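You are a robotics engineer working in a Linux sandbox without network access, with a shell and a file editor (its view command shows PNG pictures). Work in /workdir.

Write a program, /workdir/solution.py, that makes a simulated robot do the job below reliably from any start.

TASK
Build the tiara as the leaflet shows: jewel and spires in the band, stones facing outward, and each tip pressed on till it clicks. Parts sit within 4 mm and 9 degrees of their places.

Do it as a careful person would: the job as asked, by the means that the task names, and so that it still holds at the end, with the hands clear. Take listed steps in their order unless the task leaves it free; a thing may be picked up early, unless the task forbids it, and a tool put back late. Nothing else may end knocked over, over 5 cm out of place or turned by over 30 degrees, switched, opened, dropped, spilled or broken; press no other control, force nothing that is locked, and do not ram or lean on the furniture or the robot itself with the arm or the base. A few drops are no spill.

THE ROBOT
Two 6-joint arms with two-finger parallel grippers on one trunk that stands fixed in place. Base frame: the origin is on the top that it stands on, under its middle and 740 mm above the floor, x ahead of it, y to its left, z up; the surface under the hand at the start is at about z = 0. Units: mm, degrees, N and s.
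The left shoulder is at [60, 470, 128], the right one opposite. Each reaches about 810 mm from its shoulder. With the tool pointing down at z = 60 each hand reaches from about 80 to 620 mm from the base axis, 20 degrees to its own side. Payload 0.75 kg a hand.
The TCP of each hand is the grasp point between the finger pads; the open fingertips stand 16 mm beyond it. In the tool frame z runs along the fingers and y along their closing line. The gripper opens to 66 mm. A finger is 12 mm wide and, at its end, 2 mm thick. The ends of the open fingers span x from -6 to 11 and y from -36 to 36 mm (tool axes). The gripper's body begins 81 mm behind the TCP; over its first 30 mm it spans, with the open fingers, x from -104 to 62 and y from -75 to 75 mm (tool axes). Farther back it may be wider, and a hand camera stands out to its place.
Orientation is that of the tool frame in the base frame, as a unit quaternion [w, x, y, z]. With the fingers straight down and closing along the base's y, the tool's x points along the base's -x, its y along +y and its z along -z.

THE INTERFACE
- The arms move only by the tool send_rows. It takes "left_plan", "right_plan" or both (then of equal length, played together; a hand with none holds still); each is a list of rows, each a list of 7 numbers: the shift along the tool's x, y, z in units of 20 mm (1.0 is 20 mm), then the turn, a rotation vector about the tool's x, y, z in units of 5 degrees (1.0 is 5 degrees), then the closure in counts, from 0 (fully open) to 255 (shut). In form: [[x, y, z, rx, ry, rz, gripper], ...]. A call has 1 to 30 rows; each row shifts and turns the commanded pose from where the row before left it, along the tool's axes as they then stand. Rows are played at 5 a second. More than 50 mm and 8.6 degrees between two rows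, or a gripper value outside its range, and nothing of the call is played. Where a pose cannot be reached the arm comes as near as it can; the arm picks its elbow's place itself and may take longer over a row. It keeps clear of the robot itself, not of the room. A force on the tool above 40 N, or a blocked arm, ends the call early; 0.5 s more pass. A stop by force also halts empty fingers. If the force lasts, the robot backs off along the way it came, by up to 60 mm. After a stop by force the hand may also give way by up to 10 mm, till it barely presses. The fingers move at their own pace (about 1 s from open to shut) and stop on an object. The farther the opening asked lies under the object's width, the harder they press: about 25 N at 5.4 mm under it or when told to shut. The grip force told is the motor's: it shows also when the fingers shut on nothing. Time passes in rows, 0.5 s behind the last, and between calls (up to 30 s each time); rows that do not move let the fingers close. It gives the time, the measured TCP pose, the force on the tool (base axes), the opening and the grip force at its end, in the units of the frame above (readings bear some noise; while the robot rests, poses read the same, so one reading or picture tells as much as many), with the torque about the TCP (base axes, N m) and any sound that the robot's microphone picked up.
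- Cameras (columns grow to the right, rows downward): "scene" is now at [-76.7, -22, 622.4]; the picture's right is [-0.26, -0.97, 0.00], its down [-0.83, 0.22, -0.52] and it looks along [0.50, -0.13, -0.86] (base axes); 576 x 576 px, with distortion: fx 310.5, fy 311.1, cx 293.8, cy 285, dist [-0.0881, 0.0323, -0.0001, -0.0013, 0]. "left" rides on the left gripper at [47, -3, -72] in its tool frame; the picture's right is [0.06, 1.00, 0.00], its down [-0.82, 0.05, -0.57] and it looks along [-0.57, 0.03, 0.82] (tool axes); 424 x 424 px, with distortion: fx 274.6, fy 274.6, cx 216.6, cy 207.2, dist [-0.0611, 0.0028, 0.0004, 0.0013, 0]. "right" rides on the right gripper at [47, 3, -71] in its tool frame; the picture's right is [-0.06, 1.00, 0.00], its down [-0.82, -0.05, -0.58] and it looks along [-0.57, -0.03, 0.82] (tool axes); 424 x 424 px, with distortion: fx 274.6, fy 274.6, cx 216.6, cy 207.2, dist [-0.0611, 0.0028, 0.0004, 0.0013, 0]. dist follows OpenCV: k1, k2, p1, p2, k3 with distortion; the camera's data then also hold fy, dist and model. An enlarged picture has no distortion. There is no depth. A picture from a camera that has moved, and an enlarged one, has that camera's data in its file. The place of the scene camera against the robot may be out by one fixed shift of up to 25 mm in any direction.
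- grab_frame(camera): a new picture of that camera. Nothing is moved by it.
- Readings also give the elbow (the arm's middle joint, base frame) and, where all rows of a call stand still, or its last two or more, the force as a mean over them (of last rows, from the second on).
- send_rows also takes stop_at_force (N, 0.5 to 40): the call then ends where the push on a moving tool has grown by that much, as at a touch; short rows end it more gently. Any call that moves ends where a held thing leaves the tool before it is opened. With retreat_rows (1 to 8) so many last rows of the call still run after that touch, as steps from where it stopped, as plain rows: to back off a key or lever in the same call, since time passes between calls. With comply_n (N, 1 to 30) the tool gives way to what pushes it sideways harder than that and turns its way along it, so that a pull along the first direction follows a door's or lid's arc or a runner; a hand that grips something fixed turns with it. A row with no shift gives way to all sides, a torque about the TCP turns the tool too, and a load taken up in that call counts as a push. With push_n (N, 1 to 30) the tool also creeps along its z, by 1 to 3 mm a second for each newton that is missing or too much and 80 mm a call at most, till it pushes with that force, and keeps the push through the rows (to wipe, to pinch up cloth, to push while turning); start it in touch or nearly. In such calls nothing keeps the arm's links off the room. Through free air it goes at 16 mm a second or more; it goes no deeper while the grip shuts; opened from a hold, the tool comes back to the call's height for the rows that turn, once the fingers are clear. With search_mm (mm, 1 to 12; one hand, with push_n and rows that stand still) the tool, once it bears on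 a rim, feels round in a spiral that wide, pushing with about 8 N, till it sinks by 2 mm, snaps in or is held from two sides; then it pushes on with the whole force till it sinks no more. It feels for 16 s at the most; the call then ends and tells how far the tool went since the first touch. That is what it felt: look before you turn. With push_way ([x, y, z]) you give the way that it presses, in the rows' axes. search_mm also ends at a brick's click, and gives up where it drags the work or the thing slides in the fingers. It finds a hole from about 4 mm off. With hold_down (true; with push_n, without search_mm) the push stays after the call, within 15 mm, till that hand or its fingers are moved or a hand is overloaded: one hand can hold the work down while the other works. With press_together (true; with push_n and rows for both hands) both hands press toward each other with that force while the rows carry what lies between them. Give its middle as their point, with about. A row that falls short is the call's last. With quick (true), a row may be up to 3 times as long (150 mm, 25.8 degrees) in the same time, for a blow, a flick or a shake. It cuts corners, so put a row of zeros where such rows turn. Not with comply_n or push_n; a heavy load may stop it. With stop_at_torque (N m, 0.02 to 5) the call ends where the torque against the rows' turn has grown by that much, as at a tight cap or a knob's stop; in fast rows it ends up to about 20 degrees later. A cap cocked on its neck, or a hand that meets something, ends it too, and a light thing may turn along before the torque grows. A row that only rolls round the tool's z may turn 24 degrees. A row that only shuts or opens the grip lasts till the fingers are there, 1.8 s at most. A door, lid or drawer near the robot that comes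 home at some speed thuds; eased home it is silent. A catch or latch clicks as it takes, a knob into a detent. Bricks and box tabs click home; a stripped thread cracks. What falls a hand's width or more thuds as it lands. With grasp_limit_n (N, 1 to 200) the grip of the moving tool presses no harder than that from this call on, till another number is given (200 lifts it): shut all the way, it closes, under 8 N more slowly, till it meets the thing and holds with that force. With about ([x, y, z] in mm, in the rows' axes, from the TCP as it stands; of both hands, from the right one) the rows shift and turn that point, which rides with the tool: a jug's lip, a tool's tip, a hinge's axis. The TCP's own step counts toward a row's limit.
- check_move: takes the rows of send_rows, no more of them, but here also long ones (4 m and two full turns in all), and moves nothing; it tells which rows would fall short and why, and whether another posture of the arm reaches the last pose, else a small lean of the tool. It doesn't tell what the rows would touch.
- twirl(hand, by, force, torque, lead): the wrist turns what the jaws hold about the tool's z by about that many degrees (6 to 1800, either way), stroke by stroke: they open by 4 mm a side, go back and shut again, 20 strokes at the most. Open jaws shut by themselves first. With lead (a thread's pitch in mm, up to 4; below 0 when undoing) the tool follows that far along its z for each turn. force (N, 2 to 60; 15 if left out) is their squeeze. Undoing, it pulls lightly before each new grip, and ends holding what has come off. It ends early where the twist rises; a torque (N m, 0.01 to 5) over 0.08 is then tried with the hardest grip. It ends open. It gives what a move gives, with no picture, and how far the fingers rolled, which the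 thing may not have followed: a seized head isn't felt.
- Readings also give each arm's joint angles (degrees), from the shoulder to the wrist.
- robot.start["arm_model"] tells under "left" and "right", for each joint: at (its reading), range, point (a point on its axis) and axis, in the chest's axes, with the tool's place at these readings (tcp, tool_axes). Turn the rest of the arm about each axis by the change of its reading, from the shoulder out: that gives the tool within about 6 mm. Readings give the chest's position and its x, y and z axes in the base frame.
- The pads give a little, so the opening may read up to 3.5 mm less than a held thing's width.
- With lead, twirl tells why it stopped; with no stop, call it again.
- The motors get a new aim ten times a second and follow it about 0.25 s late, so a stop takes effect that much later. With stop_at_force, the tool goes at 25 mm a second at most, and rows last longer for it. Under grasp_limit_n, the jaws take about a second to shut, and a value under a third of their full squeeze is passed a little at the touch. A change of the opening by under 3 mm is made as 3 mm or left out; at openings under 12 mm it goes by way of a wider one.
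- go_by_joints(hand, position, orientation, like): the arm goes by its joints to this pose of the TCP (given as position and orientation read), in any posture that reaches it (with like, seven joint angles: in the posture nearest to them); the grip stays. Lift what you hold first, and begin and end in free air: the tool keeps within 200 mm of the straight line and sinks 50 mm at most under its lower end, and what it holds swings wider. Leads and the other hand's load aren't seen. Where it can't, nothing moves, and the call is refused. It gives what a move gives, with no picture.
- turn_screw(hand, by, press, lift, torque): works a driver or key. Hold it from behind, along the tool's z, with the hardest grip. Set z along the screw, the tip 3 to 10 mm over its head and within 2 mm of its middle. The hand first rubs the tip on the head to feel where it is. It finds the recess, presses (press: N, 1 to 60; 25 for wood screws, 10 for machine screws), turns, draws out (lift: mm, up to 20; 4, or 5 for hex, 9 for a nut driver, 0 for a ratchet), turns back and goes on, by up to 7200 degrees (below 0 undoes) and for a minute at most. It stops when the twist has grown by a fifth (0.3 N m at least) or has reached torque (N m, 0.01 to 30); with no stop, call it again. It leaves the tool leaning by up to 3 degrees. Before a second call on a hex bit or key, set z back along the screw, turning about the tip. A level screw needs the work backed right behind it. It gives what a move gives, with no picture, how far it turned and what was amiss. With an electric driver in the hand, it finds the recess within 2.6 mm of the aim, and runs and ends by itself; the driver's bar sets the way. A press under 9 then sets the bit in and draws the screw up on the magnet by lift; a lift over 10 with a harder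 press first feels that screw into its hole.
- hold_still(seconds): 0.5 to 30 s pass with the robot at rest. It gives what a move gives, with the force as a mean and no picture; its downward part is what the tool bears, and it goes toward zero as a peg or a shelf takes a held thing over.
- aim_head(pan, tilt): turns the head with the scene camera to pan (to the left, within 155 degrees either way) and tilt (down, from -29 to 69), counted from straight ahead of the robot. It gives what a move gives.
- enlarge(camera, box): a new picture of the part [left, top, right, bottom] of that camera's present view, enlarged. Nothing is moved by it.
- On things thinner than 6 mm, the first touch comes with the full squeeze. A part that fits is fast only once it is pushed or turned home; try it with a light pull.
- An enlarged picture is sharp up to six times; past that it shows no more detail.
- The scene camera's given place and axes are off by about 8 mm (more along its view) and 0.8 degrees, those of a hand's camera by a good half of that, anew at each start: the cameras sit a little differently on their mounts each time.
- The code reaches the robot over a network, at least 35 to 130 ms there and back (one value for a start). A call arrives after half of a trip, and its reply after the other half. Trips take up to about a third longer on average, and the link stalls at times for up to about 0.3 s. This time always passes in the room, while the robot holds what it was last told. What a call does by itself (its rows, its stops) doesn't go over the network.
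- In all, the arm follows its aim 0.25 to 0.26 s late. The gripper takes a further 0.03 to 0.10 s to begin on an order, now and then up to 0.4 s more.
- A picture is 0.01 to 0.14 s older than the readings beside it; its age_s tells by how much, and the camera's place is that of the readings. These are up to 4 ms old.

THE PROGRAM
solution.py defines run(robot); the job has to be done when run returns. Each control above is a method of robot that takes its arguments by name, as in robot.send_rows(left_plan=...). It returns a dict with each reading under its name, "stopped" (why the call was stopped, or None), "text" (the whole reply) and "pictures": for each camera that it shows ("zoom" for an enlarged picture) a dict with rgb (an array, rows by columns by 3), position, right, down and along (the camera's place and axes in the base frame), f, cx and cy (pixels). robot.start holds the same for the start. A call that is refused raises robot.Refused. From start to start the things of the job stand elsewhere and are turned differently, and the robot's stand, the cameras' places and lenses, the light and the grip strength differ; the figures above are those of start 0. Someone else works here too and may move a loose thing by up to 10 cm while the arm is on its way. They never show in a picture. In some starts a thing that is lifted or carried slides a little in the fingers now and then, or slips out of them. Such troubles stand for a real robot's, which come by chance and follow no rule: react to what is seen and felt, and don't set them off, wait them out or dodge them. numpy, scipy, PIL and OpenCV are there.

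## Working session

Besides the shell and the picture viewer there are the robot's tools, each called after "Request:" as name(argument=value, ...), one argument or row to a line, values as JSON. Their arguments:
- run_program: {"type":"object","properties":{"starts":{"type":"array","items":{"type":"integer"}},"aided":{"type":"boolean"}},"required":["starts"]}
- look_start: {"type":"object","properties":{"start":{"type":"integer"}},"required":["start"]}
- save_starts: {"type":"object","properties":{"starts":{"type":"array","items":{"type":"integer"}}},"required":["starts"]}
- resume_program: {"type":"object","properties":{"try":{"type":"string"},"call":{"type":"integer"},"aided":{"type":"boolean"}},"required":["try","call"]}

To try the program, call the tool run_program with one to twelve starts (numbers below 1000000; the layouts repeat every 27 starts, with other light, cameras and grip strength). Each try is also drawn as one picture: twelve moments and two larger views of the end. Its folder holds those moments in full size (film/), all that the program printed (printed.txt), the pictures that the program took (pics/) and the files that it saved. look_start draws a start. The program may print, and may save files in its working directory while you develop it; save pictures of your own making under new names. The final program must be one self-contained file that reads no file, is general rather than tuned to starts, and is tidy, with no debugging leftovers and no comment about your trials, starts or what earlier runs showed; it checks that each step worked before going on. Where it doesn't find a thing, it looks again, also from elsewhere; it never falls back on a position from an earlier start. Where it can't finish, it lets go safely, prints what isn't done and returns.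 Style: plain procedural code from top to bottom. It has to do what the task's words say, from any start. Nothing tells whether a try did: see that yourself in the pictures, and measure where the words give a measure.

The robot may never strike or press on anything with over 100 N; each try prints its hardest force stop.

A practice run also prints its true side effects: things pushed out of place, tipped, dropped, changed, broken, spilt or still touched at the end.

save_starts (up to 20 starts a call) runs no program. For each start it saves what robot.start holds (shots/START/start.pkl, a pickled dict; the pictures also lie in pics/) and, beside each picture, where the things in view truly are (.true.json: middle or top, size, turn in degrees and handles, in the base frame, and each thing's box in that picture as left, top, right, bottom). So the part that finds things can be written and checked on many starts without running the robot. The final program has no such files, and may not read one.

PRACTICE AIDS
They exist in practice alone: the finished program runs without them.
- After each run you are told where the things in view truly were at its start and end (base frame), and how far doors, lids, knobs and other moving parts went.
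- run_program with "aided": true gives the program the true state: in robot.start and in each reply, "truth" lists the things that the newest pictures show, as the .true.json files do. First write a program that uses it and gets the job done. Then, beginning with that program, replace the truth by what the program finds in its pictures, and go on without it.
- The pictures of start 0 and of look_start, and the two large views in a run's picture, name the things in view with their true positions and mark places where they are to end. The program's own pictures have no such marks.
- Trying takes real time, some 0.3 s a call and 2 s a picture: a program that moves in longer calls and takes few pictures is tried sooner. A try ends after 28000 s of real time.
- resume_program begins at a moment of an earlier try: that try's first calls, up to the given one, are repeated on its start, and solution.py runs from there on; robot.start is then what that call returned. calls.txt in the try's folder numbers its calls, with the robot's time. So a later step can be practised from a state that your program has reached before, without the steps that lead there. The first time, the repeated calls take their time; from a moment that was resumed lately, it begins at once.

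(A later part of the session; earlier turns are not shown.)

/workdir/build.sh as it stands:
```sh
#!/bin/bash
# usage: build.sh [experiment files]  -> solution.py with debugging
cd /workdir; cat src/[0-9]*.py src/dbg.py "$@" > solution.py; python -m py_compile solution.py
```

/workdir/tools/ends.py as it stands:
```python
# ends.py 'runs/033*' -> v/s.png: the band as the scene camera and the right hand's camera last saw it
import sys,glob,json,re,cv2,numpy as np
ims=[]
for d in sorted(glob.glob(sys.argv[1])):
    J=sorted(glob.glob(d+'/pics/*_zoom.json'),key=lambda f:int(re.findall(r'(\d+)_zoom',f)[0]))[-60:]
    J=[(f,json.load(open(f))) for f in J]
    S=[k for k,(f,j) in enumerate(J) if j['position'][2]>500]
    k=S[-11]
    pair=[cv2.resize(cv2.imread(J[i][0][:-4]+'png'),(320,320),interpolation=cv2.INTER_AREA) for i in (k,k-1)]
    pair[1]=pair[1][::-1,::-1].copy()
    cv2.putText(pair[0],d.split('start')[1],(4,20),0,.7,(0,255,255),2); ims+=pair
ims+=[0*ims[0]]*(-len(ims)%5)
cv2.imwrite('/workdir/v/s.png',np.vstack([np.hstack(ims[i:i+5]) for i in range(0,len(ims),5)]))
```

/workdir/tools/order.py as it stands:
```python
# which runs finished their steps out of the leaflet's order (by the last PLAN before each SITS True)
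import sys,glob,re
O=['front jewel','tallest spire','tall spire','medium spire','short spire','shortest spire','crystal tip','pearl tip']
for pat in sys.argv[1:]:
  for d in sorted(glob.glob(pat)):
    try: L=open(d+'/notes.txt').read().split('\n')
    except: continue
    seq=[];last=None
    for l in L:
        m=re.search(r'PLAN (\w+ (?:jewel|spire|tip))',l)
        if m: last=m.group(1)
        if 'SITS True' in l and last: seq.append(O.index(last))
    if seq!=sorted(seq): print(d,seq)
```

```bash
cd /workdir; cat src/55_find.py
```

```text
# ---------------------------------------------------------------- finding the loose parts

HEAD = 9.0
FAINT_LIKENESS = 0.3
CLEAR_LIKENESS = {'crystal tip': 0.56, 'pearl tip': 0.35}
RING = np.array([heading(azimuth)[:2] for azimuth in range(0, 360, 20)])
RESTS = [(tilt, azimuth) for tilt, step in ((0, 360), (180, 360), (90, 30), (149, 60))
         for azimuth in range(0, 360, step)]


def scenery(cell):
    return cell.parts + cell.fixtures


def lowest(part, at=None):
    return carry(part.pose if at is None else at, part.shape.points)[:, 2].min()


def at_rest(cell, name, spot, tilt, azimuth):
    """A tip that rests with its head over the spot, tilted toward the azimuth."""
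    tip = thing(name, pose(spot, Z * azimuth) @ pose(turn=Y * tilt) @ pose(-Z * HEAD))
    tip.pose = raised(tip.pose, ground(cell, spot) - lowest(tip))
    return tip


def table_spots(cell, middle, span, grain):
    """A grid of places round the middle at which the head of a loose tip could be."""
    steps, rows = np.arange(-span / 2, span / 2, grain), []
    for step in steps:
        row = middle + step * X + steps[:, None] * Y
        row[:, 2] = ground(cell, row) + 8
        rows.append(row[np.all([distance_to(wall, row) > -4 for wall in cell.walls], axis=0)])
    return np.vstack(rows)


def on_label(cell, points):
    """Whether the points are seen against the white label of a mat."""
    labels = [mat @ pose((-96.5, half[1] - 51.5, 0)) for mat, half in zip(cell.mats, MAT_HALF_SIZES)]
    x, y, z = np.moveaxis(np.abs([carry(inverse(label), points) for label in labels]), -1, 0)
    return ((x < 10 + z / 2) & (y < 50)).any(0)


def tip_likeness(view, spots, known):
    """For each spot: how much this view shows a crystal there, and a pearl. Not a number where it can't tell."""
    likeness = np.full((len(spots), 2), np.nan, np.float32)
    pixels = project(view, spots)
    radii = 7.3 * view.f / np.linalg.norm(spots - view.pose[:3, 3], axis=1)[:, None]
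    seen = np.flatnonzero(in_picture(view, pixels, radii * 1.2))
    seen = seen[~hidden(spots[seen] + 7 * rays(view, pixels[seen]), view.pose[:3, 3], view.screens + known, 1.0)]
    likeness[seen] = 0
    if len(seen):
        radius = np.median(radii[seen])
        shades = colours(view)
        inside = sample(cv2.GaussianBlur(shades, (0, 0), radius / 2.6), pixels[seen])
        likely, inside = seen[inside.sum(1) > 0.5], inside[inside.sum(1) > 0.5]
        middles, spokes = pixels[likely, None], radii[likely, None] * RING
        rim, outside = (sample(shades, middles + share * spokes).mean(1) for share in (0.8, 1.5))
        edges = edge_peaks(view, (middles + spokes).reshape(-1, 2), np.tile(RING, (len(likely), 1)),
                           int(radius * 0.16) + 1)[0]
        roundness = edges.max(1).reshape(-1, len(RING)).mean(1)
        pink = np.maximum(inside[:, 0], rim[:, 0] * (rim[:, 0] > 0.3) * inside.sum(1))
        light = sample(view.rgb[..., 1], middles + np.hstack([0.3 * spokes, 0.62 * spokes]))
        smoothness = (light > 0.62 * np.sort(light)[:, -10, None]).mean(1)
        likeness[likely, 0] = pink - outside[:, 0]
        likeness[likely, 1] = (inside[:, 1] - 2 * pink) * roundness * smoothness * (1 - 0.3 * outside[:, 1])
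    return likeness


def spot_tips(views, spots, known):
    """The tips that these views show beside the known things, the clearest first, as (likeness, name, spot)."""
    by_view, found = np.array([tip_likeness(view, spots, known) for view in views]), []
    likely = (by_view >= FAINT_LIKENESS).any((0, 2))
    by_view, spots = by_view[:, likely], spots[likely]
    while True:
        likeness = np.nansum(by_view, 0) / np.maximum(np.isfinite(by_view).sum(0), 1)
        if likeness.max(initial=0) < FAINT_LIKENESS:
            return found
        best, kind = np.unravel_index(likeness.argmax(), likeness.shape)
        found.append((likeness.max(), TIPS[kind], spots[best]))
        by_view[:, np.linalg.norm(spots[:, :2] - spots[best, :2], axis=1) < 12.5] = 0
        for view, shown in zip(views, by_view):
            sight = unit(spots[best] - view.pose[:3, 3])
            shown[np.linalg.norm(np.cross(spots - spots[best], sight), axis=1) < 9] *= 0


def fit_resting_tip(cell, views, name, spot, known):
    """Tries the ways in which a tip can rest at the spot, and leans the best ones further. Gives the very best."""
    trials = []
    for tilt, azimuth in RESTS:
        tip = at_rest(cell, name, spot, tilt, azimuth)
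        spread = freedom(np.eye(4), (1.3, 1.3, 0.5), (1, 1, 14 * (0 < tilt < 180)), tip.pose[:3, 2] * HEAD)
        tip.score = fit(views, tip, known, spread, 0.25)
        trials.append(tip)
    for level in sorted(trials, key=lambda tip: -tip.support)[:3]:
        tip = thing(name, level.pose)
        tip.score = fit(views, tip, known, freedom(tip.pose, (1, 1, 1), (12, 12, 0), tip.pose[:3, 2] * HEAD), 0.25)
        tip.support = min(tip.support * 0.8, tip.support - 15)
        trials.append(tip)
    trials.sort(key=lambda tip: -tip.support)  #DBG
    if hasattr(trials[0], 'last_fit'): DBG.fits.append(trials[0].last_fit)  #DBG
    note('rests', len(DBG.fits) - 1, name, [(int(np.arccos(np.clip(t.pose[2, 2], -1, 1)) / RAD), int(azimuth_of(t.pose[:3, 2])), int(t.support), round(float(t.score), 2)) for t in trials[:5]])  #DBG
    return max(trials, key=lambda tip: tip.support)


def refit(cell, views, part, spread, slack, least):
    """Fits the part anew, and with it all that sits on it, unless the fit is poorer than least. Tells which."""
    trial = thing(part.name, part.pose)
    part.score = fit(views, trial, [each for each in scenery(cell) if each is not part], spread, slack)
    if part.score >= least:
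        put(cell, part, trial.pose)
    return part.score >= least


def likely_places(cell, views, known, height, grain, kernels, count):
    """The spots and azimuths at which the table, seen from above, looks most like a piece of jewellery.

    There is a kernel for each of some even azimuths: the cells that the piece covers, and cells beside it.
    """
    shade, seen = 0, 0
    for view in views:
        colour, points = top_view(view, colours(view).sum(2), height, (0, 600), (-640, 280), grain)
        inside = in_picture(view, project(view, points), 1)
        inside[inside] = ~hidden(points[inside], view.pose[:3, 3], known + view.screens, 1.5)
        shade, seen = shade + colour * inside, seen + inside
    for wall in cell.walls:
        seen[distance_to(wall, points) < 10] = 0
    seen[on_label(cell, points)] = 0
    shade = np.where(seen > 0, shade / np.maximum(seen, 1), 0.15).astype(np.float32)
    scores = np.array([cv2.filter2D(shade, -1, covered / covered.sum() - beside / beside.sum())
                       for covered, beside in kernels])
    places = []
    for _ in range(count):
        turn, *where = np.unravel_index(scores.argmax(), scores.shape)
        spot = points[tuple(where)]
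        places.append((spot * [1, 1, 0], 360 * turn / len(kernels)))
        note('likely %.2f' % scores.max(), *places[-1])  #DBG
        scores[:, np.linalg.norm(points - spot, axis=2) < 16] = -1
    return places


def find_band(cell, views):
    """Looks for the band where it was, else all over the table by its pale ring. Tells whether it was found."""
    band, best = cell.band, (0.28, None)
    if not band.missing:
        spread = freedom(band.pose, (2, 2, 0.3), (0.2, 0.2, 2))
        if refit(cell, look_from_all(cell, band.pose[:3, 3] + 15 * Z, 230), band, spread, 0.3, 0.27):
            best = (band.score + 0.02, band.pose)
    if best[0] < 0.36:
        x, y = np.mgrid[-33:34, -33:34] * 3.0
        off_ring, kernels = np.abs(np.hypot(x, y) - 73.5), []
        for azimuth in range(0, 360, 10):
            angle = np.abs(wrap(np.arctan2(y, x) / RAD - azimuth))
            kernels.append(((off_ring < np.where(angle < 93, 5, 3)) & (angle < 146),
                            (off_ring > 11) & (off_ring < 18) | (off_ring < 5) & (angle > 152)))
        (middle, turn), before = likely_places(cell, views, [], 18, 3, kernels, 1)[0], band.pose
        views = look_from_all(cell, middle + 15 * Z, 230)
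        for azimuth in turn + np.linspace(0, 360, 33, endpoint=False):
            feet = ground(cell, carry(pose(middle, Z * azimuth), band.shape.cloud))
            put(cell, band, pose(middle + Z * feet.max() * (1 if feet.mean() > 6 else 0.8), Z * azimuth))
            tilt = 0.3 if np.ptp(feet) == 0 else 3
            for share in (1, 0.3):
                refit(cell, views, band, freedom(band.pose, (3, 3, tilt / 2), (tilt, tilt, 4)) * share, 0.3, 0)
            best = max(best, (band.score, band.pose), key=lambda trial: trial[0])
        put(cell, band, before if best[1] is None else best[1])
    band.missing = best[1] is None
    return not band.missing


def flat_parts(cell):
    return [part for part in cell.parts if part.name in FLATS]


def free_holders(cell):
    return [each for each in cell.fixtures if each.name == 'holder'
            and not any(part.host is each and not part.missing for part in cell.parts)]


def look_at_part(cell, part):
    return look_from_all(cell, carry(part.pose, part.shape.middle), max(HEIGHTS[part.name] + 20, 64))


def leeway(part, shift, rise=0.2):
    """The ways in which a part that stands in a slot or on a pin may be off."""
    return freedom(part.pose, (shift, shift, rise), (1.5, 1.5, 1.5), part.pose[:3, 2] * 7)


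def turn_to_stones(cell, views, part):
    """Turns the noted pose of a spire round if the pictures show its stones on the other face."""
    vote = 0
    for view in views:
        eye = view.pose[:3, 3]
        squareness = unit(eye - carry(part.pose, part.shape.middle)) @ part.pose[:3, 0]
        heights = np.linspace(18, HEIGHTS[part.name] - 10, 16)[:, None]
        points = carry(part.pose, heights * Z + 3 * np.sign(squareness) * X)
        pixels = project(view, points)
        seen = in_picture(view, pixels) & ~hidden(points, eye, others_than(cell, part) + view.screens, 1)
        if abs(squareness) > 0.3:
            vote += squareness * (sample(colours(view)[..., 0], pixels) - 0.22) @ seen
    note('stones %.1f' % vote)  #DBG
    if vote < 0:
        part.pose = part.pose @ pose(turn=Z * 180)


def find_standing(cell, parts, seats):
    """Looks for these flat parts at these seats, each given as (host, pose), and notes those that it finds."""
    scores, trials = np.zeros((len(parts), len(seats))), {}
    known = others_than(cell, *parts)
    for k, (_, at) in enumerate(seats):
        views = look_from_all(cell, carry(at, Z * 42), 115)
        for name in {part.name for part in parts}:
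            trial = trials[name, k] = thing(name, at)
            trial.views = views
            scores[[part.name == name for part in parts], k] = fit(views, trial, known, leeway(trial, 1.3), 0.25)
    for index, k in zip(*linear_sum_assignment(-scores)):
        note('STANDING', parts[index].name, k, '%.2f' % scores[index, k], np.sort(scores[:, k])[-4:])  #DBG
        if scores[index, k] > 0.33:
            part, trial = parts[index], trials[parts[index].name, k]
            put(cell, part, trial.pose)
            part.host, part.socket, part.missing = seats[k][0], None, False
            turn_to_stones(cell, trial.views, part)


def lying(cell, name, spot, azimuth, roll):
    """A flat part that lies with its middle over the spot and its top toward the azimuth; at no roll, stones down."""
    part = thing(name, pose(spot, Z * azimuth) @ pose(turn=Y * 90) @ pose(-Z * HEIGHTS[name] / 2, Z * roll))
    support = min(2.5 * ground(cell, cloud_of([part])).mean(), MAT_TOP)
    part.pose = raised(part.pose, support - lowest(part))
    return part


def lying_leeway(part, shift):
    return freedom(frame(0 * Z, Z, part.pose[:3, 2]), (shift * 0.7, shift, shift), np.array([1.5, 2.5, 4]) * shift,
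                   part.pose[:3, 2] * HEIGHTS[part.name] / 2)


def best_lying(views, name, poses, known):
    """Fits a flat part that lies, beginning from each of these poses. Gives the best fit."""
    trials = [thing(name, at) for at in poses]
    for trial in trials:
        for shift in (3, 1):
            trial.score, trial.views = fit(views, trial, known, lying_leeway(trial, shift), 0.3), views
    return max(trials, key=lambda trial: trial.score)


def propped(part, eye):
    """Poses in which a part that lies would look much the same from the eye, with one of its ends propped up."""
    ends, poses = carry(part.pose, [0 * Z, HEIGHTS[part.name] * Z]), []
    for share in (0, 0.12, 0.25, 0.4, -0.12, -0.25, -0.4):
        rises = np.maximum([[share], [-share]], 0) * HEIGHTS[part.name]
        foot, top = ends + (eye - ends) * rises / eye[2]
        poses.append(frame((foot + top) / 2, part.pose[:3, 0], top - foot) @ pose(-Z * HEIGHTS[part.name] / 2))
    return poses


def find_lying(cell, views, part):
    """Looks all over the table for a flat part that has fallen, and notes where it lies."""
    x, y = np.mgrid[-28:29, -28:29] * 2.0
    known, kernels, trials = others_than(cell, part), [], []
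    for azimuth in range(0, 360, 8):
        cells = carry(pose(Z * HEIGHTS[part.name] / 2, X * azimuth), np.dstack([0 * x, y, x]))
        distance = np.min([distance_to(solid, cells) for solid in part.shape.solids], axis=0)
        kernels.append((distance < 0, (distance > 3) & (distance < 8)))
    for spot, azimuth in likely_places(cell, views, known, 7, 2, kernels, min(4 + cell.setbacks, 9)):
        close = look_from_all(cell, spot + 7 * Z, HEIGHTS[part.name] + 45)
        close += [view for view in views if view.arm and in_picture(view, project(view, spot), 60)][-2:]
        poses = [lying(cell, part.name, spot, azimuth + turn, roll).pose
                 for turn in (0, 180) for roll in (0, 90, 180, 270)]
        if part.name == 'front jewel':      # its head looks the same after each eighth of a turn
            head = best_lying(close, part.name, poses, known).pose @ pose(Z * STONE)
            poses = [head @ pose(turn=X * turn) @ pose(-Z * STONE) for turn in range(0, 360, 45)]
        level = best_lying(close, part.name, poses, known)
        trials.append(best_lying(close, part.name, propped(level, cell.scene_pose[:3, 3]), known))
    best = max(trials, key=lambda trial: trial.score)
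    if best.score > 0.38:
        put(cell, part, best.pose)
        part.host, part.socket, part.missing = None, None, False
        turn_to_stones(cell, best.views, part)
        note('LYING', part.name, '%.2f' % best.score, carry(part.pose, part.shape.middle), part.pose[:3, 2], part.pose[2, 0])  #DBG


def find_flat_parts(cell, views):
    """Checks that the jewel and the spires stand where they were noted, and looks for those that don't."""
    for part in flat_parts(cell):
        part.missing = part.host is None or \
            not refit(cell, look_at_part(cell, part), part, leeway(part, 1.3, 0.6), 0.3, 0.27)
    missing = [part for part in flat_parts(cell) if part.missing]
    if missing:
        find_standing(cell, missing, [(each, each.pose @ pose(Z * HOLDER_SEAT)) for each in free_holders(cell)])
    for name, socket in INSERTIONS:
        parts = [part for part in missing if part.missing and part.name == name and part.socket in (None, socket)]
        if parts and not built_in(cell, name, socket):
            find_standing(cell, parts[:1], [(cell.band, seat_in(cell, socket))])
    for part in missing:
        if part.missing:
            find_lying(cell, views, part)
    for part in flat_parts(cell):
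        if part.host is cell.band and not part.missing:
            part.socket = next((socket for name, socket in INSERTIONS
                                if name == part.name and is_near(part.pose, seat_in(cell, socket), 3.5, 8)), None)


def head_of(tip):
    return carry(tip.pose, Z * HEAD)


def loose_tips(cell):
    return [part for part in cell.parts if part.name in TIPS and part.host is None]


def lack_of(cell, name):
    """How many tips of this kind have not been found."""
    return sum(wanted == name for wanted, _ in PRESSINGS) - sum(part.name == name for part in cell.parts)


def find_perched_tip(cell, name, spire):
    """Looks whether a tip of this kind sits on the spire's pin, though it is not known to be home."""
    tip = thing(name, raised(seat_on(spire), 3))
    views = look_at_part(cell, tip)
    seen = spot_tips(views, head_of(tip) + np.arange(-3, 4)[:, None] * Z, others_than(cell, spire))
    if seen and seen[0][1] == name and fit(views, tip, scenery(cell), leeway(tip, 1.2, 2), 0.3) > 0.33:
        tip.host = spire
        cell.parts.append(tip)
        note('PERCHED', name, tip.pose[:3, 3] - seat_on(spire)[:3, 3])  #DBG


def find_tips(cell, views):
    """Looks all over the table for as many tips of each kind as are still to go on."""
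    cell.parts = [part for part in cell.parts if part.name not in TIPS or part.socket is not None]
    for name, socket in steps_left(cell)[:1]:
        if name in TIPS:
            find_perched_tip(cell, name, built_in(cell, SPIRES[abs(socket)], socket))
    known, spots, found = scenery(cell), table_spots(cell, np.array([290, -190, 0]), 900, 1.5), []
    for group in [[view for view in views if not view.arm]] + [[view] for view in views if view.arm]:
        for likeness, name, spot in spot_tips(group, spots, known):
            if lack_of(cell, name):
                near = [view for view in views if in_picture(view, project(view, spot), 20)]
                near.sort(key=lambda view: np.linalg.norm(view.pose[:3, 3] - spot))
                tip = fit_resting_tip(cell, near[:2] + near[2:][-1:], name, spot, known)
                merit = likeness * (0.6 + tip.score) * (0.8 if on_label(cell, spot) else 1)
                note('tip %.2f %.2f' % (likeness, merit), name, spot)  #DBG
                if merit > CLEAR_LIKENESS[name] - 0.02 * cell.setbacks:
                    found.append((merit * 0.75 ** sum(np.linalg.norm(spot - dud) < 9 for dud in cell.duds), tip))
    for _, tip in sorted(found, key=lambda each: -each[0]):
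        apart = all(np.linalg.norm(head_of(tip) - head_of(each)) > 11 for each in loose_tips(cell))
        if apart and lack_of(cell, tip.name):
            cell.parts.append(tip)


def find_tip_again(cell, tip):
    """Takes a close look at a tip and at its neighbours. Tells whether it is still about where it was.

    Earlier close looks count too, since one alone may not tell which way the tip points.
    """
    views = look_from_all(cell, head_of(tip), 80)
    close_up = min(views, key=lambda view: np.linalg.norm(view.pose[:3, 3] - head_of(tip)))
    views, tip.close_ups = views + tip.close_ups, tip.close_ups + [close_up]
    tips = loose_tips(cell)
    known, spots, here = others_than(cell, *tips), table_spots(cell, head_of(tip), 56, 1.0), False
    spots = spots[tip_likeness(close_up, spots, known).max(1) > 0.2]
    spotted = spot_tips(views, spots, known)
    spotted += [each for each in spot_tips([close_up], spots, known)
                if all(np.linalg.norm(each[2] - spot) > 12.5 for _, _, spot in spotted)]
    for _, name, spot in spotted:
        same = min(tips, key=lambda each: np.linalg.norm(head_of(each) - spot) + 99 * (each.name != name), default=None)
        note('again %.2f' % _, name, spot, same and head_of(same))  #DBG
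        if same and same.name == name and np.linalg.norm(head_of(same) - spot) < 24:
            seen = fit_resting_tip(cell, views, name, spot, others_than(cell, same))
            if seen.score > 0.25:
                same.pose, here = seen.pose, here or same is tip
                tips = [each for each in tips if each is not same]
        elif all(np.linalg.norm(head_of(each) - spot) > 12.5 for each in loose_tips(cell)):
            newcomer = fit_resting_tip(cell, views, name, spot, scenery(cell))
            if newcomer.score > 0.42:
                note('NEWCOMER', name, spot)  #DBG
                cell.parts.append(newcomer)
    if not here:
        cell.duds.append(head_of(tip))
    return here


def find_again(cell, part, point):
    """Takes a close look at a part, round this point. Tells whether it is still about where it was."""
    if part is cell.band:
        spread = freedom(part.pose, (1, 1, 0.4), (0.4, 0.4, 0.8))
        return refit(cell, look_from_all(cell, point, 110), part, spread, 0.3, 0.3)
    if part.name in TIPS and part.host is None:
        return find_tip_again(cell, part)
    views = look_at_part(cell, part)
    if part.host is None:
        here = all(refit(cell, views, part, lying_leeway(part, shift), 0.25, 0.33) for shift in (1.8, 0.7))
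        turn_to_stones(cell, views, part)
        return here
    if not any(refit(cell, views, part, leeway(part, shift), 0.25, least) for shift, least in ((2, 0.42), (4.5, 0.33))):
        return False
    if part.host.name == 'holder':
        seen = part.pose
        cell.state[3 * SPIRE_MAT:][:2] += 0.7 * (carry(seen, Z * 7) - part.host.pose[:3, 3])[:2]
        use_state(cell, cell.state)
        lay_out_mats(cell)
        part.pose = seen
    return True
```

```bash
cd /workdir; ./build.sh; tail -2 solution.py
```

```text
    finally:
        dump(DBG.cell)
```

Request:
run_program(
  starts=[133,116,117,118,119,120,121,122,123,124],
)

```text
start 133: the program ran to its end; ended at 1863 s after 1657 calls; force stops 0; side effects: none; picture: runs/042_start133/film.png
truly, at the start (base frame, mm): tiara band middle [319.0, -165.0, 17.0], turned -90.0 degrees; front jewel middle [318.0, 76.0, 29.0], turned -92.0 degrees; shortest spire middle [318.0, -18.0, 33.0], turned -92.0 degrees; short spire middle [386.0, -21.0, 38.0], turned -92.0 degrees; medium spire middle [389.0, 73.0, 42.0], turned -92.0 degrees; tall spire middle [457.0, 71.0, 47.0], turned -92.0 degrees; tallest spire middle [324.0, 122.0, 53.0], turned -92.0 degrees; tall spire middle [458.0, 118.0, 47.0], turned -92.0 degrees; medium spire middle [387.0, 26.0, 42.0], turned -92.0 degrees; short spire middle [319.0, 29.0, 38.0], turned -92.0 degrees; shortest spire middle [390.0, 120.0, 33.0], turned -92.0 degrees; crystal tip middle [418.0, -400.0, 15.0], turned -23.0 degrees; pearl tip middle [289.0, -495.0, 8.0], turned 93.0 degrees; crystal tip middle [196.0, -420.0, 7.0], turned 91.0 degrees; pearl tip middle [190.0, -193.0, 8.0], turned -132.0 degrees; crystal tip middle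 [424.0, -468.0, 7.0], turned 10.0 degrees
truly, at the end (base frame, mm): tiara band middle [291.0, -162.0, 17.0], turned -31.0 degrees; front jewel middle [254.0, -225.0, 32.0], turned -31.0 degrees; shortest spire middle [357.0, -192.0, 36.0], turned 59.0 degrees; short spire middle [225.0, -145.0, 40.0], turned -97.0 degrees; medium spire middle [227.0, -172.0, 45.0], turned -75.0 degrees; tall spire middle [285.0, -224.0, 50.0], turned -9.0 degrees; tallest spire middle [260.0, -215.0, 56.0], turned -30.0 degrees; tall spire middle [239.0, -196.0, 50.0], turned -53.0 degrees; medium spire middle [313.0, -223.0, 45.0], turned 13.0 degrees; short spire middle [338.0, -212.0, 40.0], turned 35.0 degrees; shortest spire middle [234.0, -118.0, 36.0], turned -118.0 degrees; crystal tip middle [227.0, -172.0, 80.0], turned -169.0 degrees; pearl tip middle [285.0, -224.0, 89.0], turned 123.0 degrees; crystal tip middle [234.0, -118.0, 62.0], turned 162.0 degrees; pearl tip middle [338.0, -212.0, 70.0], turned 49.0 degrees; crystal tip middle [260.0, -215.0, 102.0], turned 113.0 degrees
Setback: the medium spire does not go into its slot.
Setback: the crystal tip is hard to make out.
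Setback: the crystal tip is hard to make out.
The tiara is built.

start 116: the program ran to its end; ended at 1391 s after 1169 calls; force stops 0; side effects: none; picture: runs/042_start116/film.png
truly, at the start (base frame, mm): tiara band middle [175.0, -79.0, 17.0], turned 90.0 degrees; front jewel middle [220.0, 140.0, 29.0], turned -92.0 degrees; shortest spire middle [219.0, 46.0, 33.0], turned -92.0 degrees; short spire middle [287.0, 43.0, 38.0], turned -92.0 degrees; medium spire middle [291.0, 137.0, 42.0], turned -92.0 degrees; tall spire middle [359.0, 134.0, 47.0], turned -92.0 degrees; tallest spire middle [227.0, 186.0, 53.0], turned -92.0 degrees; tall spire middle [361.0, 181.0, 47.0], turned -92.0 degrees; medium spire middle [289.0, 90.0, 42.0], turned -92.0 degrees; short spire middle [221.0, 92.0, 38.0], turned -92.0 degrees; shortest spire middle [293.0, 184.0, 33.0], turned -92.0 degrees; crystal tip middle [278.0, -342.0, 15.0], turned -66.0 degrees; pearl tip middle [393.0, -314.0, 8.0], turned -19.0 degrees; crystal tip middle [255.0, -444.0, 7.0], turned 41.0 degrees; pearl tip middle [407.0, -231.0, 8.0], turned -104.0 degrees; crystal tip middle [355.0, -393.0, 15.0], turned 29.0 degrees
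truly, at the end (base frame, mm): tiara band middle [221.0, -105.0, 17.0], turned -59.0 degrees; front jewel middle [158.0, -142.0, 32.0], turned -59.0 degrees; shortest spire middle [265.0, -162.0, 36.0], turned 29.0 degrees; short spire middle [171.0, -58.0, 40.0], turned -125.0 degrees; medium spire middle [160.0, -83.0, 45.0], turned -103.0 degrees; tall spire middle [187.0, -156.0, 50.0], turned -37.0 degrees; tallest spire middle [168.0, -136.0, 56.0], turned -59.0 degrees; tall spire middle [159.0, -110.0, 50.0], turned -80.0 degrees; medium spire middle [212.0, -168.0, 45.0], turned -15.0 degrees; short spire middle [239.0, -170.0, 40.0], turned 7.0 degrees; shortest spire middle [191.0, -38.0, 36.0], turned -147.0 degrees; crystal tip middle [168.0, -136.0, 102.0], turned -180.0 degrees; pearl tip middle [159.0, -110.0, 89.0], turned 147.0 degrees; crystal tip middle [160.0, -83.0, 80.0], turned 0.0 degrees; pearl tip middle [187.0, -156.0, 89.0], turned 92.0 degrees; crystal tip middle [191.0, -38.0, 62.0], turned -13.0 degrees
The tiara is built.

start 117: the program ran to its end; ended at 1206 s after 1048 calls; force stops 0; side effects: none; picture: runs/042_start117/film.png
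truly, at the start (base frame, mm): tiara band middle [214.0, -146.0, 17.0], turned -159.0 degrees; front jewel middle [214.0, 88.0, 29.0], turned -90.0 degrees; shortest spire middle [217.0, -6.0, 33.0], turned -90.0 degrees; short spire middle [285.0, -7.0, 38.0], turned -90.0 degrees; medium spire middle [285.0, 87.0, 42.0], turned -90.0 degrees; tall spire middle [353.0, 87.0, 47.0], turned -90.0 degrees; tallest spire middle [219.0, 135.0, 53.0], turned -90.0 degrees; tall spire middle [353.0, 134.0, 47.0], turned -90.0 degrees; medium spire middle [285.0, 40.0, 42.0], turned -90.0 degrees; short spire middle [217.0, 41.0, 38.0], turned -90.0 degrees; shortest spire middle [285.0, 134.0, 33.0], turned -90.0 degrees; crystal tip middle [205.0, -442.0, 15.0], turned 118.0 degrees; pearl tip middle [370.0, -516.0, 8.0], turned -57.0 degrees; crystal tip middle [449.0, -461.0, 7.0], turned -129.0 degrees; pearl tip middle [353.0, -260.0, 7.0], turned 165.0 degrees; crystal tip middle [452.0, -387.0, 7.0], turned 127.0 degrees
truly, at the end (base frame, mm): tiara band middle [274.0, -140.0, 17.0], turned -75.0 degrees; front jewel middle [203.0, -160.0, 32.0], turned -75.0 degrees; shortest spire middle [263.0, -69.0, 36.0], turned -163.0 degrees; short spire middle [238.0, -82.0, 40.0], turned -141.0 degrees; medium spire middle [247.0, -199.0, 45.0], turned -31.0 degrees; tall spire middle [226.0, -181.0, 50.0], turned -53.0 degrees; tallest spire middle [215.0, -156.0, 56.0], turned -75.0 degrees; tall spire middle [212.0, -129.0, 50.0], turned -97.0 degrees; medium spire middle [221.0, -103.0, 45.0], turned -118.0 degrees; short spire middle [273.0, -208.0, 40.0], turned -9.0 degrees; shortest spire middle [301.0, -207.0, 36.0], turned 12.0 degrees; crystal tip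 middle [221.0, -103.0, 80.0], turned 165.0 degrees; pearl tip middle [227.0, -181.0, 89.0], turned -164.0 degrees; crystal tip middle [301.0, -207.0, 62.0], turned -90.0 degrees; pearl tip middle [273.0, -208.0, 70.0], turned 90.0 degrees; crystal tip middle [247.0, -199.0, 80.0], turned -31.0 degrees
The tiara is built.

start 118: the program ran to its end; ended at 1418 s after 1228 calls; force stops 0; side effects: none; picture: runs/042_start118/film.png
truly, at the start (base frame, mm): tiara band middle [250.0, -120.0, 17.0], turned 166.0 degrees; front jewel middle [153.0, 131.0, 29.0], turned -92.0 degrees; shortest spire middle [153.0, 37.0, 33.0], turned -92.0 degrees; short spire middle [221.0, 34.0, 38.0], turned -92.0 degrees; medium spire middle [225.0, 128.0, 42.0], turned -92.0 degrees; tall spire middle [293.0, 125.0, 47.0], turned -92.0 degrees; tallest spire middle [160.0, 178.0, 53.0], turned -92.0 degrees; tall spire middle [294.0, 172.0, 47.0], turned -92.0 degrees; medium spire middle [223.0, 81.0, 42.0], turned -92.0 degrees; short spire middle [155.0, 84.0, 38.0], turned -92.0 degrees; shortest spire middle [227.0, 175.0, 33.0], turned -92.0 degrees; crystal tip middle [162.0, -352.0, 15.0], turned 36.0 degrees; pearl tip middle [137.0, -317.0, 8.0], turned 140.0 degrees; crystal tip middle [393.0, -123.0, 7.0], turned -75.0 degrees; pearl tip middle [381.0, -435.0, 8.0], turned 135.0 degrees; crystal tip middle [347.0, -379.0, 15.0], turned 35.0 degrees
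truly, at the end (base frame, mm): tiara band middle [263.0, -107.0, 17.0], turned -75.0 degrees; front jewel middle [192.0, -126.0, 32.0], turned -75.0 degrees; shortest spire middle [289.0, -174.0, 36.0], turned 13.0 degrees; short spire middle [262.0, -175.0, 40.0], turned -9.0 degrees; medium spire middle [210.0, -69.0, 45.0], turned -119.0 degrees; tall spire middle [216.0, -147.0, 50.0], turned -53.0 degrees; tallest spire middle [204.0, -122.0, 56.0], turned -76.0 degrees; tall spire middle [202.0, -95.0, 50.0], turned -97.0 degrees; medium spire middle [236.0, -165.0, 45.0], turned -31.0 degrees; short spire middle [228.0, -48.0, 40.0], turned -141.0 degrees; shortest spire middle [252.0, -35.0, 36.0], turned -163.0 degrees; crystal tip middle [236.0, -165.0, 80.0], turned -7.0 degrees; pearl tip middle [262.0, -175.0, 70.0], turned 140.0 degrees; crystal tip middle [289.0, -174.0, 62.0], turned -75.0 degrees; pearl tip middle [228.0, -48.0, 70.0], turned 164.0 degrees; crystal tip middle [204.0, -122.0, 102.0], turned 16.0 degrees
The tiara is built.

start 119: the program ran to its end; ended at 1387 s after 1119 calls; force stops 0; side effects: none; picture: runs/042_start119/film.png
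truly, at the start (base frame, mm): tiara band middle [280.0, -235.0, 17.0], turned -81.0 degrees; front jewel middle [198.0, 31.0, 29.0], turned -86.0 degrees; shortest spire middle [207.0, -63.0, 33.0], turned -86.0 degrees; short spire middle [275.0, -59.0, 38.0], turned -86.0 degrees; medium spire middle [269.0, 35.0, 42.0], turned -86.0 degrees; tall spire middle [337.0, 40.0, 47.0], turned -86.0 degrees; tallest spire middle [199.0, 78.0, 53.0], turned -86.0 degrees; tall spire middle [333.0, 87.0, 47.0], turned -86.0 degrees; medium spire middle [272.0, -12.0, 42.0], turned -86.0 degrees; short spire middle [204.0, -16.0, 38.0], turned -86.0 degrees; shortest spire middle [266.0, 82.0, 33.0], turned -86.0 degrees; crystal tip middle [216.0, -378.0, 15.0], turned -33.0 degrees; crystal tip middle [322.0, -569.0, 7.0], turned -98.0 degrees; pearl tip middle [389.0, -466.0, 16.0], turned -15.0 degrees; crystal tip middle [304.0, -520.0, 7.0], turned -98.0 degrees; pearl tip middle [190.0, -116.0, 8.0], turned 176.0 degrees
truly, at the end (base frame, mm): tiara band middle [288.0, -205.0, 17.0], turned -74.0 degrees; front jewel middle [218.0, -225.0, 32.0], turned -74.0 degrees; shortest spire middle [277.0, -134.0, 36.0], turned -161.0 degrees; short spire middle [253.0, -147.0, 40.0], turned -140.0 degrees; medium spire middle [262.0, -265.0, 45.0], turned -29.0 degrees; tall spire middle [242.0, -246.0, 50.0], turned -52.0 degrees; tallest spire middle [230.0, -222.0, 56.0], turned -74.0 degrees; tall spire middle [227.0, -194.0, 50.0], turned -97.0 degrees; medium spire middle [235.0, -169.0, 45.0], turned -118.0 degrees; short spire middle [289.0, -274.0, 40.0], turned -8.0 degrees; shortest spire middle [316.0, -272.0, 36.0], turned 14.0 degrees; crystal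 tip middle [230.0, -222.0, 102.0], turned -166.0 degrees; pearl tip middle [289.0, -274.0, 70.0], turned -119.0 degrees; crystal tip middle [277.0, -134.0, 62.0], turned -17.0 degrees; pearl tip middle [242.0, -246.0, 89.0], turned -90.0 degrees; crystal tip middle [235.0, -169.0, 80.0], turned -154.0 degrees
The tiara is built.

start 120: the program ran to its end; ended at 2087 s after 1833 calls; force stops 0; side effects: none; picture: runs/042_start120/film.png
truly, at the start (base frame, mm): tiara band middle [319.0, -115.0, 17.0], turned -90.0 degrees; front jewel middle [197.0, 141.0, 29.0], turned -96.0 degrees; shortest spire middle [190.0, 47.0, 33.0], turned -96.0 degrees; short spire middle [258.0, 40.0, 38.0], turned -96.0 degrees; medium spire middle [268.0, 133.0, 42.0], turned -96.0 degrees; tall spire middle [336.0, 126.0, 47.0], turned -96.0 degrees; tallest spire middle [207.0, 187.0, 53.0], turned -96.0 degrees; tall spire middle [341.0, 173.0, 47.0], turned -96.0 degrees; medium spire middle [263.0, 86.0, 42.0], turned -96.0 degrees; short spire middle [195.0, 94.0, 38.0], turned -96.0 degrees; shortest spire middle [273.0, 180.0, 33.0], turned -96.0 degrees; crystal tip middle [241.0, -412.0, 15.0], turned 1.0 degrees; pearl tip middle [488.0, -389.0, 8.0], turned -88.0 degrees; crystal tip middle [159.0, -347.0, 7.0], turned -102.0 degrees; pearl tip middle [186.0, -228.0, 8.0], turned 106.0 degrees; crystal tip middle [170.0, -94.0, 7.0], turned 109.0 degrees
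truly, at the end (base frame, mm): tiara band middle [286.0, -102.0, 17.0], turned -80.0 degrees; front jewel middle [215.0, -115.0, 32.0], turned -79.0 degrees; shortest spire middle [308.0, -172.0, 36.0], turned 8.0 degrees; short spire middle [256.0, -40.0, 40.0], turned -146.0 degrees; medium spire middle [237.0, -61.0, 45.0], turned -124.0 degrees; tall spire middle [236.0, -139.0, 50.0], turned -58.0 degrees; tallest spire middle [226.0, -113.0, 56.0], turned -79.0 degrees; tall spire middle [226.0, -86.0, 50.0], turned -102.0 degrees; medium spire middle [255.0, -159.0, 45.0], turned -35.0 degrees; short spire middle [279.0, -170.0, 40.0], turned -14.0 degrees; shortest spire middle [281.0, -30.0, 36.0], turned -168.0 degrees; crystal tip middle [255.0, -159.0, 80.0], turned 0.0 degrees; pearl tip middle [280.0, -170.0, 70.0], turned -36.0 degrees; crystal tip middle [281.0, -30.0, 62.0], turned -78.0 degrees; pearl tip middle [236.0, -139.0, 89.0], turned -74.0 degrees; crystal tip middle [226.0, -113.0, 102.0], turned 14.0 degrees
Setback: the tallest spire does not go into its slot.
Setback: the tallest spire does not go into its slot.
The tiara is built.

start 121: the program ran to its end; ended at 1361 s after 1183 calls; force stops 0; side effects: none; picture: runs/042_start121/film.png
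truly, at the start (base frame, mm): tiara band middle [396.0, -187.0, 17.0], turned -6.0 degrees; front jewel middle [279.0, 74.0, 29.0], turned -89.0 degrees; shortest spire middle [284.0, -20.0, 33.0], turned -89.0 degrees; short spire middle [352.0, -19.0, 38.0], turned -89.0 degrees; medium spire middle [350.0, 75.0, 42.0], turned -89.0 degrees; tall spire middle [418.0, 77.0, 47.0], turned -89.0 degrees; tallest spire middle [283.0, 121.0, 53.0], turned -89.0 degrees; tall spire middle [417.0, 124.0, 47.0], turned -89.0 degrees; medium spire middle [351.0, 28.0, 42.0], turned -89.0 degrees; short spire middle [283.0, 27.0, 38.0], turned -89.0 degrees; shortest spire middle [349.0, 122.0, 33.0], turned -89.0 degrees; crystal tip middle [328.0, -503.0, 9.0], turned -75.0 degrees; pearl tip middle [361.0, -490.0, 8.0], turned -25.0 degrees; crystal tip middle [219.0, -476.0, 7.0], turned 6.0 degrees; pearl tip middle [367.0, -441.0, 16.0], turned 128.0 degrees; crystal tip middle [261.0, -152.0, 15.0], turned 40.0 degrees
truly, at the end (base frame, mm): tiara band middle [296.0, -155.0, 17.0], turned -59.0 degrees; front jewel middle [233.0, -194.0, 32.0], turned -58.0 degrees; shortest spire middle [266.0, -89.0, 36.0], turned -147.0 degrees; short spire middle [245.0, -109.0, 40.0], turned -125.0 degrees; medium spire middle [287.0, -219.0, 45.0], turned -15.0 degrees; tall spire middle [262.0, -208.0, 50.0], turned -36.0 degrees; tallest spire middle [243.0, -187.0, 56.0], turned -59.0 degrees; tall spire middle [234.0, -162.0, 50.0], turned -80.0 degrees; medium spire middle [234.0, -134.0, 45.0], turned -103.0 degrees; short spire middle [314.0, -221.0, 40.0], turned 7.0 degrees; shortest spire middle [340.0, -212.0, 36.0], turned 29.0 degrees; crystal tip middle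 [340.0, -212.0, 62.0], turned 17.0 degrees; pearl tip middle [314.0, -221.0, 70.0], turned 52.0 degrees; crystal tip middle [266.0, -89.0, 62.0], turned 158.0 degrees; pearl tip middle [262.0, -208.0, 89.0], turned 159.0 degrees; crystal tip middle [287.0, -219.0, 80.0], turned -31.0 degrees
The tiara is built.

start 122: the program ran to its end; ended at 1458 s after 1222 calls; force stops 0; side effects: none; picture: runs/042_start122/film.png
truly, at the start (base frame, mm): tiara band middle [325.0, -156.0, 17.0], turned -12.0 degrees; front jewel middle [262.0, 74.0, 29.0], turned -91.0 degrees; shortest spire middle [264.0, -20.0, 33.0], turned -91.0 degrees; short spire middle [332.0, -20.0, 38.0], turned -91.0 degrees; medium spire middle [333.0, 74.0, 42.0], turned -91.0 degrees; tall spire middle [401.0, 73.0, 47.0], turned -91.0 degrees; tallest spire middle [267.0, 121.0, 53.0], turned -91.0 degrees; tall spire middle [402.0, 120.0, 47.0], turned -91.0 degrees; medium spire middle [333.0, 27.0, 42.0], turned -91.0 degrees; short spire middle [265.0, 27.0, 38.0], turned -91.0 degrees; shortest spire middle [334.0, 121.0, 33.0], turned -91.0 degrees; crystal tip middle [146.0, -114.0, 7.0], turned -52.0 degrees; pearl tip middle [268.0, -321.0, 16.0], turned -41.0 degrees; crystal tip middle [438.0, -312.0, 7.0], turned 31.0 degrees; pearl tip middle [408.0, -393.0, 15.0], turned -52.0 degrees; crystal tip middle [480.0, -330.0, 7.0], turned -112.0 degrees
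truly, at the end (base frame, mm): tiara band middle [315.0, -160.0, 17.0], turned -61.0 degrees; front jewel middle [251.0, -195.0, 32.0], turned -61.0 degrees; shortest spire middle [288.0, -93.0, 36.0], turned -149.0 degrees; short spire middle [267.0, -111.0, 40.0], turned -127.0 degrees; medium spire middle [303.0, -223.0, 45.0], turned -17.0 degrees; tall spire middle [279.0, -210.0, 50.0], turned -40.0 degrees; tallest spire middle [261.0, -189.0, 56.0], turned -61.0 degrees; tall spire middle [253.0, -163.0, 50.0], turned -83.0 degrees; medium spire middle [255.0, -136.0, 45.0], turned -106.0 degrees; short spire middle [330.0, -226.0, 40.0], turned 6.0 degrees; shortest spire middle [357.0, -219.0, 36.0], turned 27.0 degrees; crystal tip middle [303.0, -223.0, 80.0], turned -77.0 degrees; pearl tip middle [279.0, -210.0, 89.0], turned -38.0 degrees; crystal tip middle [288.0, -93.0, 62.0], turned 11.0 degrees; pearl tip middle [268.0, -111.0, 70.0], turned -138.0 degrees; crystal tip middle [261.0, -189.0, 102.0], turned -62.0 degrees
Setback: the crystal tip is not where it was.
The tiara is built.

start 123: the program ran to its end; ended at 1463 s after 1275 calls; force stops 0; side effects: none; picture: runs/042_start123/film.png
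truly, at the start (base frame, mm): tiara band middle [236.0, -120.0, 17.0], turned -174.0 degrees; front jewel middle [267.0, 128.0, 29.0], turned -91.0 degrees; shortest spire middle [269.0, 34.0, 33.0], turned -91.0 degrees; short spire middle [337.0, 33.0, 38.0], turned -91.0 degrees; medium spire middle [338.0, 127.0, 42.0], turned -91.0 degrees; tall spire middle [406.0, 126.0, 47.0], turned -91.0 degrees; tallest spire middle [273.0, 175.0, 53.0], turned -91.0 degrees; tall spire middle [407.0, 173.0, 47.0], turned -91.0 degrees; medium spire middle [337.0, 80.0, 42.0], turned -91.0 degrees; short spire middle [269.0, 81.0, 38.0], turned -91.0 degrees; shortest spire middle [339.0, 174.0, 33.0], turned -91.0 degrees; crystal tip middle [161.0, -330.0, 15.0], turned -52.0 degrees; pearl tip middle [250.0, -427.0, 8.0], turned 118.0 degrees; crystal tip middle [219.0, -243.0, 15.0], turned -80.0 degrees; pearl tip middle [210.0, -425.0, 8.0], turned -111.0 degrees; crystal tip middle [100.0, -125.0, 7.0], turned 2.0 degrees
truly, at the end (base frame, mm): tiara band middle [263.0, -107.0, 17.0], turned -62.0 degrees; front jewel middle [198.0, -142.0, 32.0], turned -63.0 degrees; shortest spire middle [303.0, -167.0, 36.0], turned 26.0 degrees; short spire middle [215.0, -58.0, 40.0], turned -128.0 degrees; medium spire middle [203.0, -82.0, 45.0], turned -106.0 degrees; tall spire middle [226.0, -157.0, 50.0], turned -41.0 degrees; tallest spire middle [209.0, -136.0, 56.0], turned -62.0 degrees; tall spire middle [201.0, -110.0, 50.0], turned -85.0 degrees; medium spire middle [250.0, -171.0, 45.0], turned -18.0 degrees; short spire middle [277.0, -174.0, 40.0], turned 4.0 degrees; shortest spire middle [237.0, -40.0, 36.0], turned -150.0 degrees; crystal tip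 middle [237.0, -40.0, 62.0], turned -40.0 degrees; pearl tip middle [226.0, -157.0, 89.0], turned 134.0 degrees; crystal tip middle [250.0, -171.0, 80.0], turned 0.0 degrees; pearl tip middle [215.0, -58.0, 70.0], turned 136.0 degrees; crystal tip middle [303.0, -167.0, 62.0], turned -73.0 degrees
The tiara is built.

start 124: the program ran to its end; ended at 1424 s after 1189 calls; force stops 0; side effects: none; picture: runs/042_start124/film.png
truly, at the start (base frame, mm): tiara band middle [377.0, -125.0, 17.0], turned -98.0 degrees; front jewel middle [232.0, 136.0, 29.0], turned -93.0 degrees; shortest spire middle [230.0, 42.0, 33.0], turned -93.0 degrees; short spire middle [298.0, 38.0, 38.0], turned -93.0 degrees; medium spire middle [303.0, 132.0, 42.0], turned -93.0 degrees; tall spire middle [371.0, 128.0, 47.0], turned -93.0 degrees; tallest spire middle [239.0, 182.0, 53.0], turned -93.0 degrees; tall spire middle [373.0, 175.0, 47.0], turned -93.0 degrees; medium spire middle [300.0, 85.0, 42.0], turned -93.0 degrees; short spire middle [233.0, 89.0, 38.0], turned -93.0 degrees; shortest spire middle [305.0, 179.0, 33.0], turned -93.0 degrees; crystal tip middle [388.0, -459.0, 7.0], turned 3.0 degrees; pearl tip middle [205.0, -425.0, 8.0], turned -33.0 degrees; crystal tip middle [449.0, -250.0, 7.0], turned -80.0 degrees; pearl tip middle [265.0, -315.0, 16.0], turned -53.0 degrees; crystal tip middle [202.0, -231.0, 7.0], turned 110.0 degrees
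truly, at the end (base frame, mm): tiara band middle [287.0, -108.0, 17.0], turned -60.0 degrees; front jewel middle [224.0, -144.0, 32.0], turned -60.0 degrees; shortest spire middle [330.0, -166.0, 36.0], turned 28.0 degrees; short spire middle [238.0, -61.0, 40.0], turned -127.0 degrees; medium spire middle [226.0, -85.0, 45.0], turned -104.0 degrees; tall spire middle [252.0, -159.0, 50.0], turned -37.0 degrees; tallest spire middle [234.0, -138.0, 56.0], turned -60.0 degrees; tall spire middle [225.0, -112.0, 50.0], turned -82.0 degrees; medium spire middle [276.0, -172.0, 45.0], turned -16.0 degrees; short spire middle [304.0, -174.0, 40.0], turned 6.0 degrees; shortest spire middle [258.0, -41.0, 36.0], turned -148.0 degrees; crystal tip middle [234.0, -138.0, 102.0], turned -89.0 degrees; pearl tip middle [238.0, -61.0, 70.0], turned 57.0 degrees; crystal tip middle [330.0, -166.0, 62.0], turned -73.0 degrees; pearl tip middle [252.0, -159.0, 89.0], turned -53.0 degrees; crystal tip middle [258.0, -41.0, 62.0], turned -25.0 degrees
The tiara is built.
```

```bash
cd /workdir; export OMP_NUM_THREADS=1; python tools/order.py 'runs/042*'; grep -h PULL runs/042*/notes.txt | awk '{print $4,$5,$6,$7,$8,$9,$10,$11}' | awk '{ if ($1=="holder"||$1=="band") print $1,$2,$3,$5,$7; else print $1"_"$2,$3,$4,$6,$8}' | sort -k3,3n | head -14; echo; grep -h PULL runs/042*/notes.txt | grep holder | awk '{print $5-$6}' | sort -n | tail -5; grep -c UPRIGHT runs/042*/notes.txt; python tools/ends.py 'runs/042*'
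```

```text
holder 25 123 15.9 20.6
medium_spire 132 134 0.3 3.1
holder -35 136 14.0 21.4
holder -18 137 15.4 20.0
holder -19 138 25.0 19.3
holder -13 154 15.7 21.1
holder 11 154 22.0 20.1
holder 29 157 15.2 19.9
holder 14 162 16.0 18.2
holder 22 171 17.3 18.8
holder 31 172 15.7 21.0
medium_spire 177 177 0.1 4.2
holder 6 179 15.3 18.6
holder 2 180 17.7 19.1

-148
-143
-141
-128
-98
runs/042_start116/notes.txt:2
runs/042_start117/notes.txt:2
runs/042_start118/notes.txt:1
runs/042_start119/notes.txt:1
runs/042_start120/notes.txt:2
runs/042_start121/notes.txt:2
runs/042_start122/notes.txt:2
runs/042_start123/notes.txt:1
runs/042_start124/notes.txt:2
runs/042_start133/notes.txt:2
```

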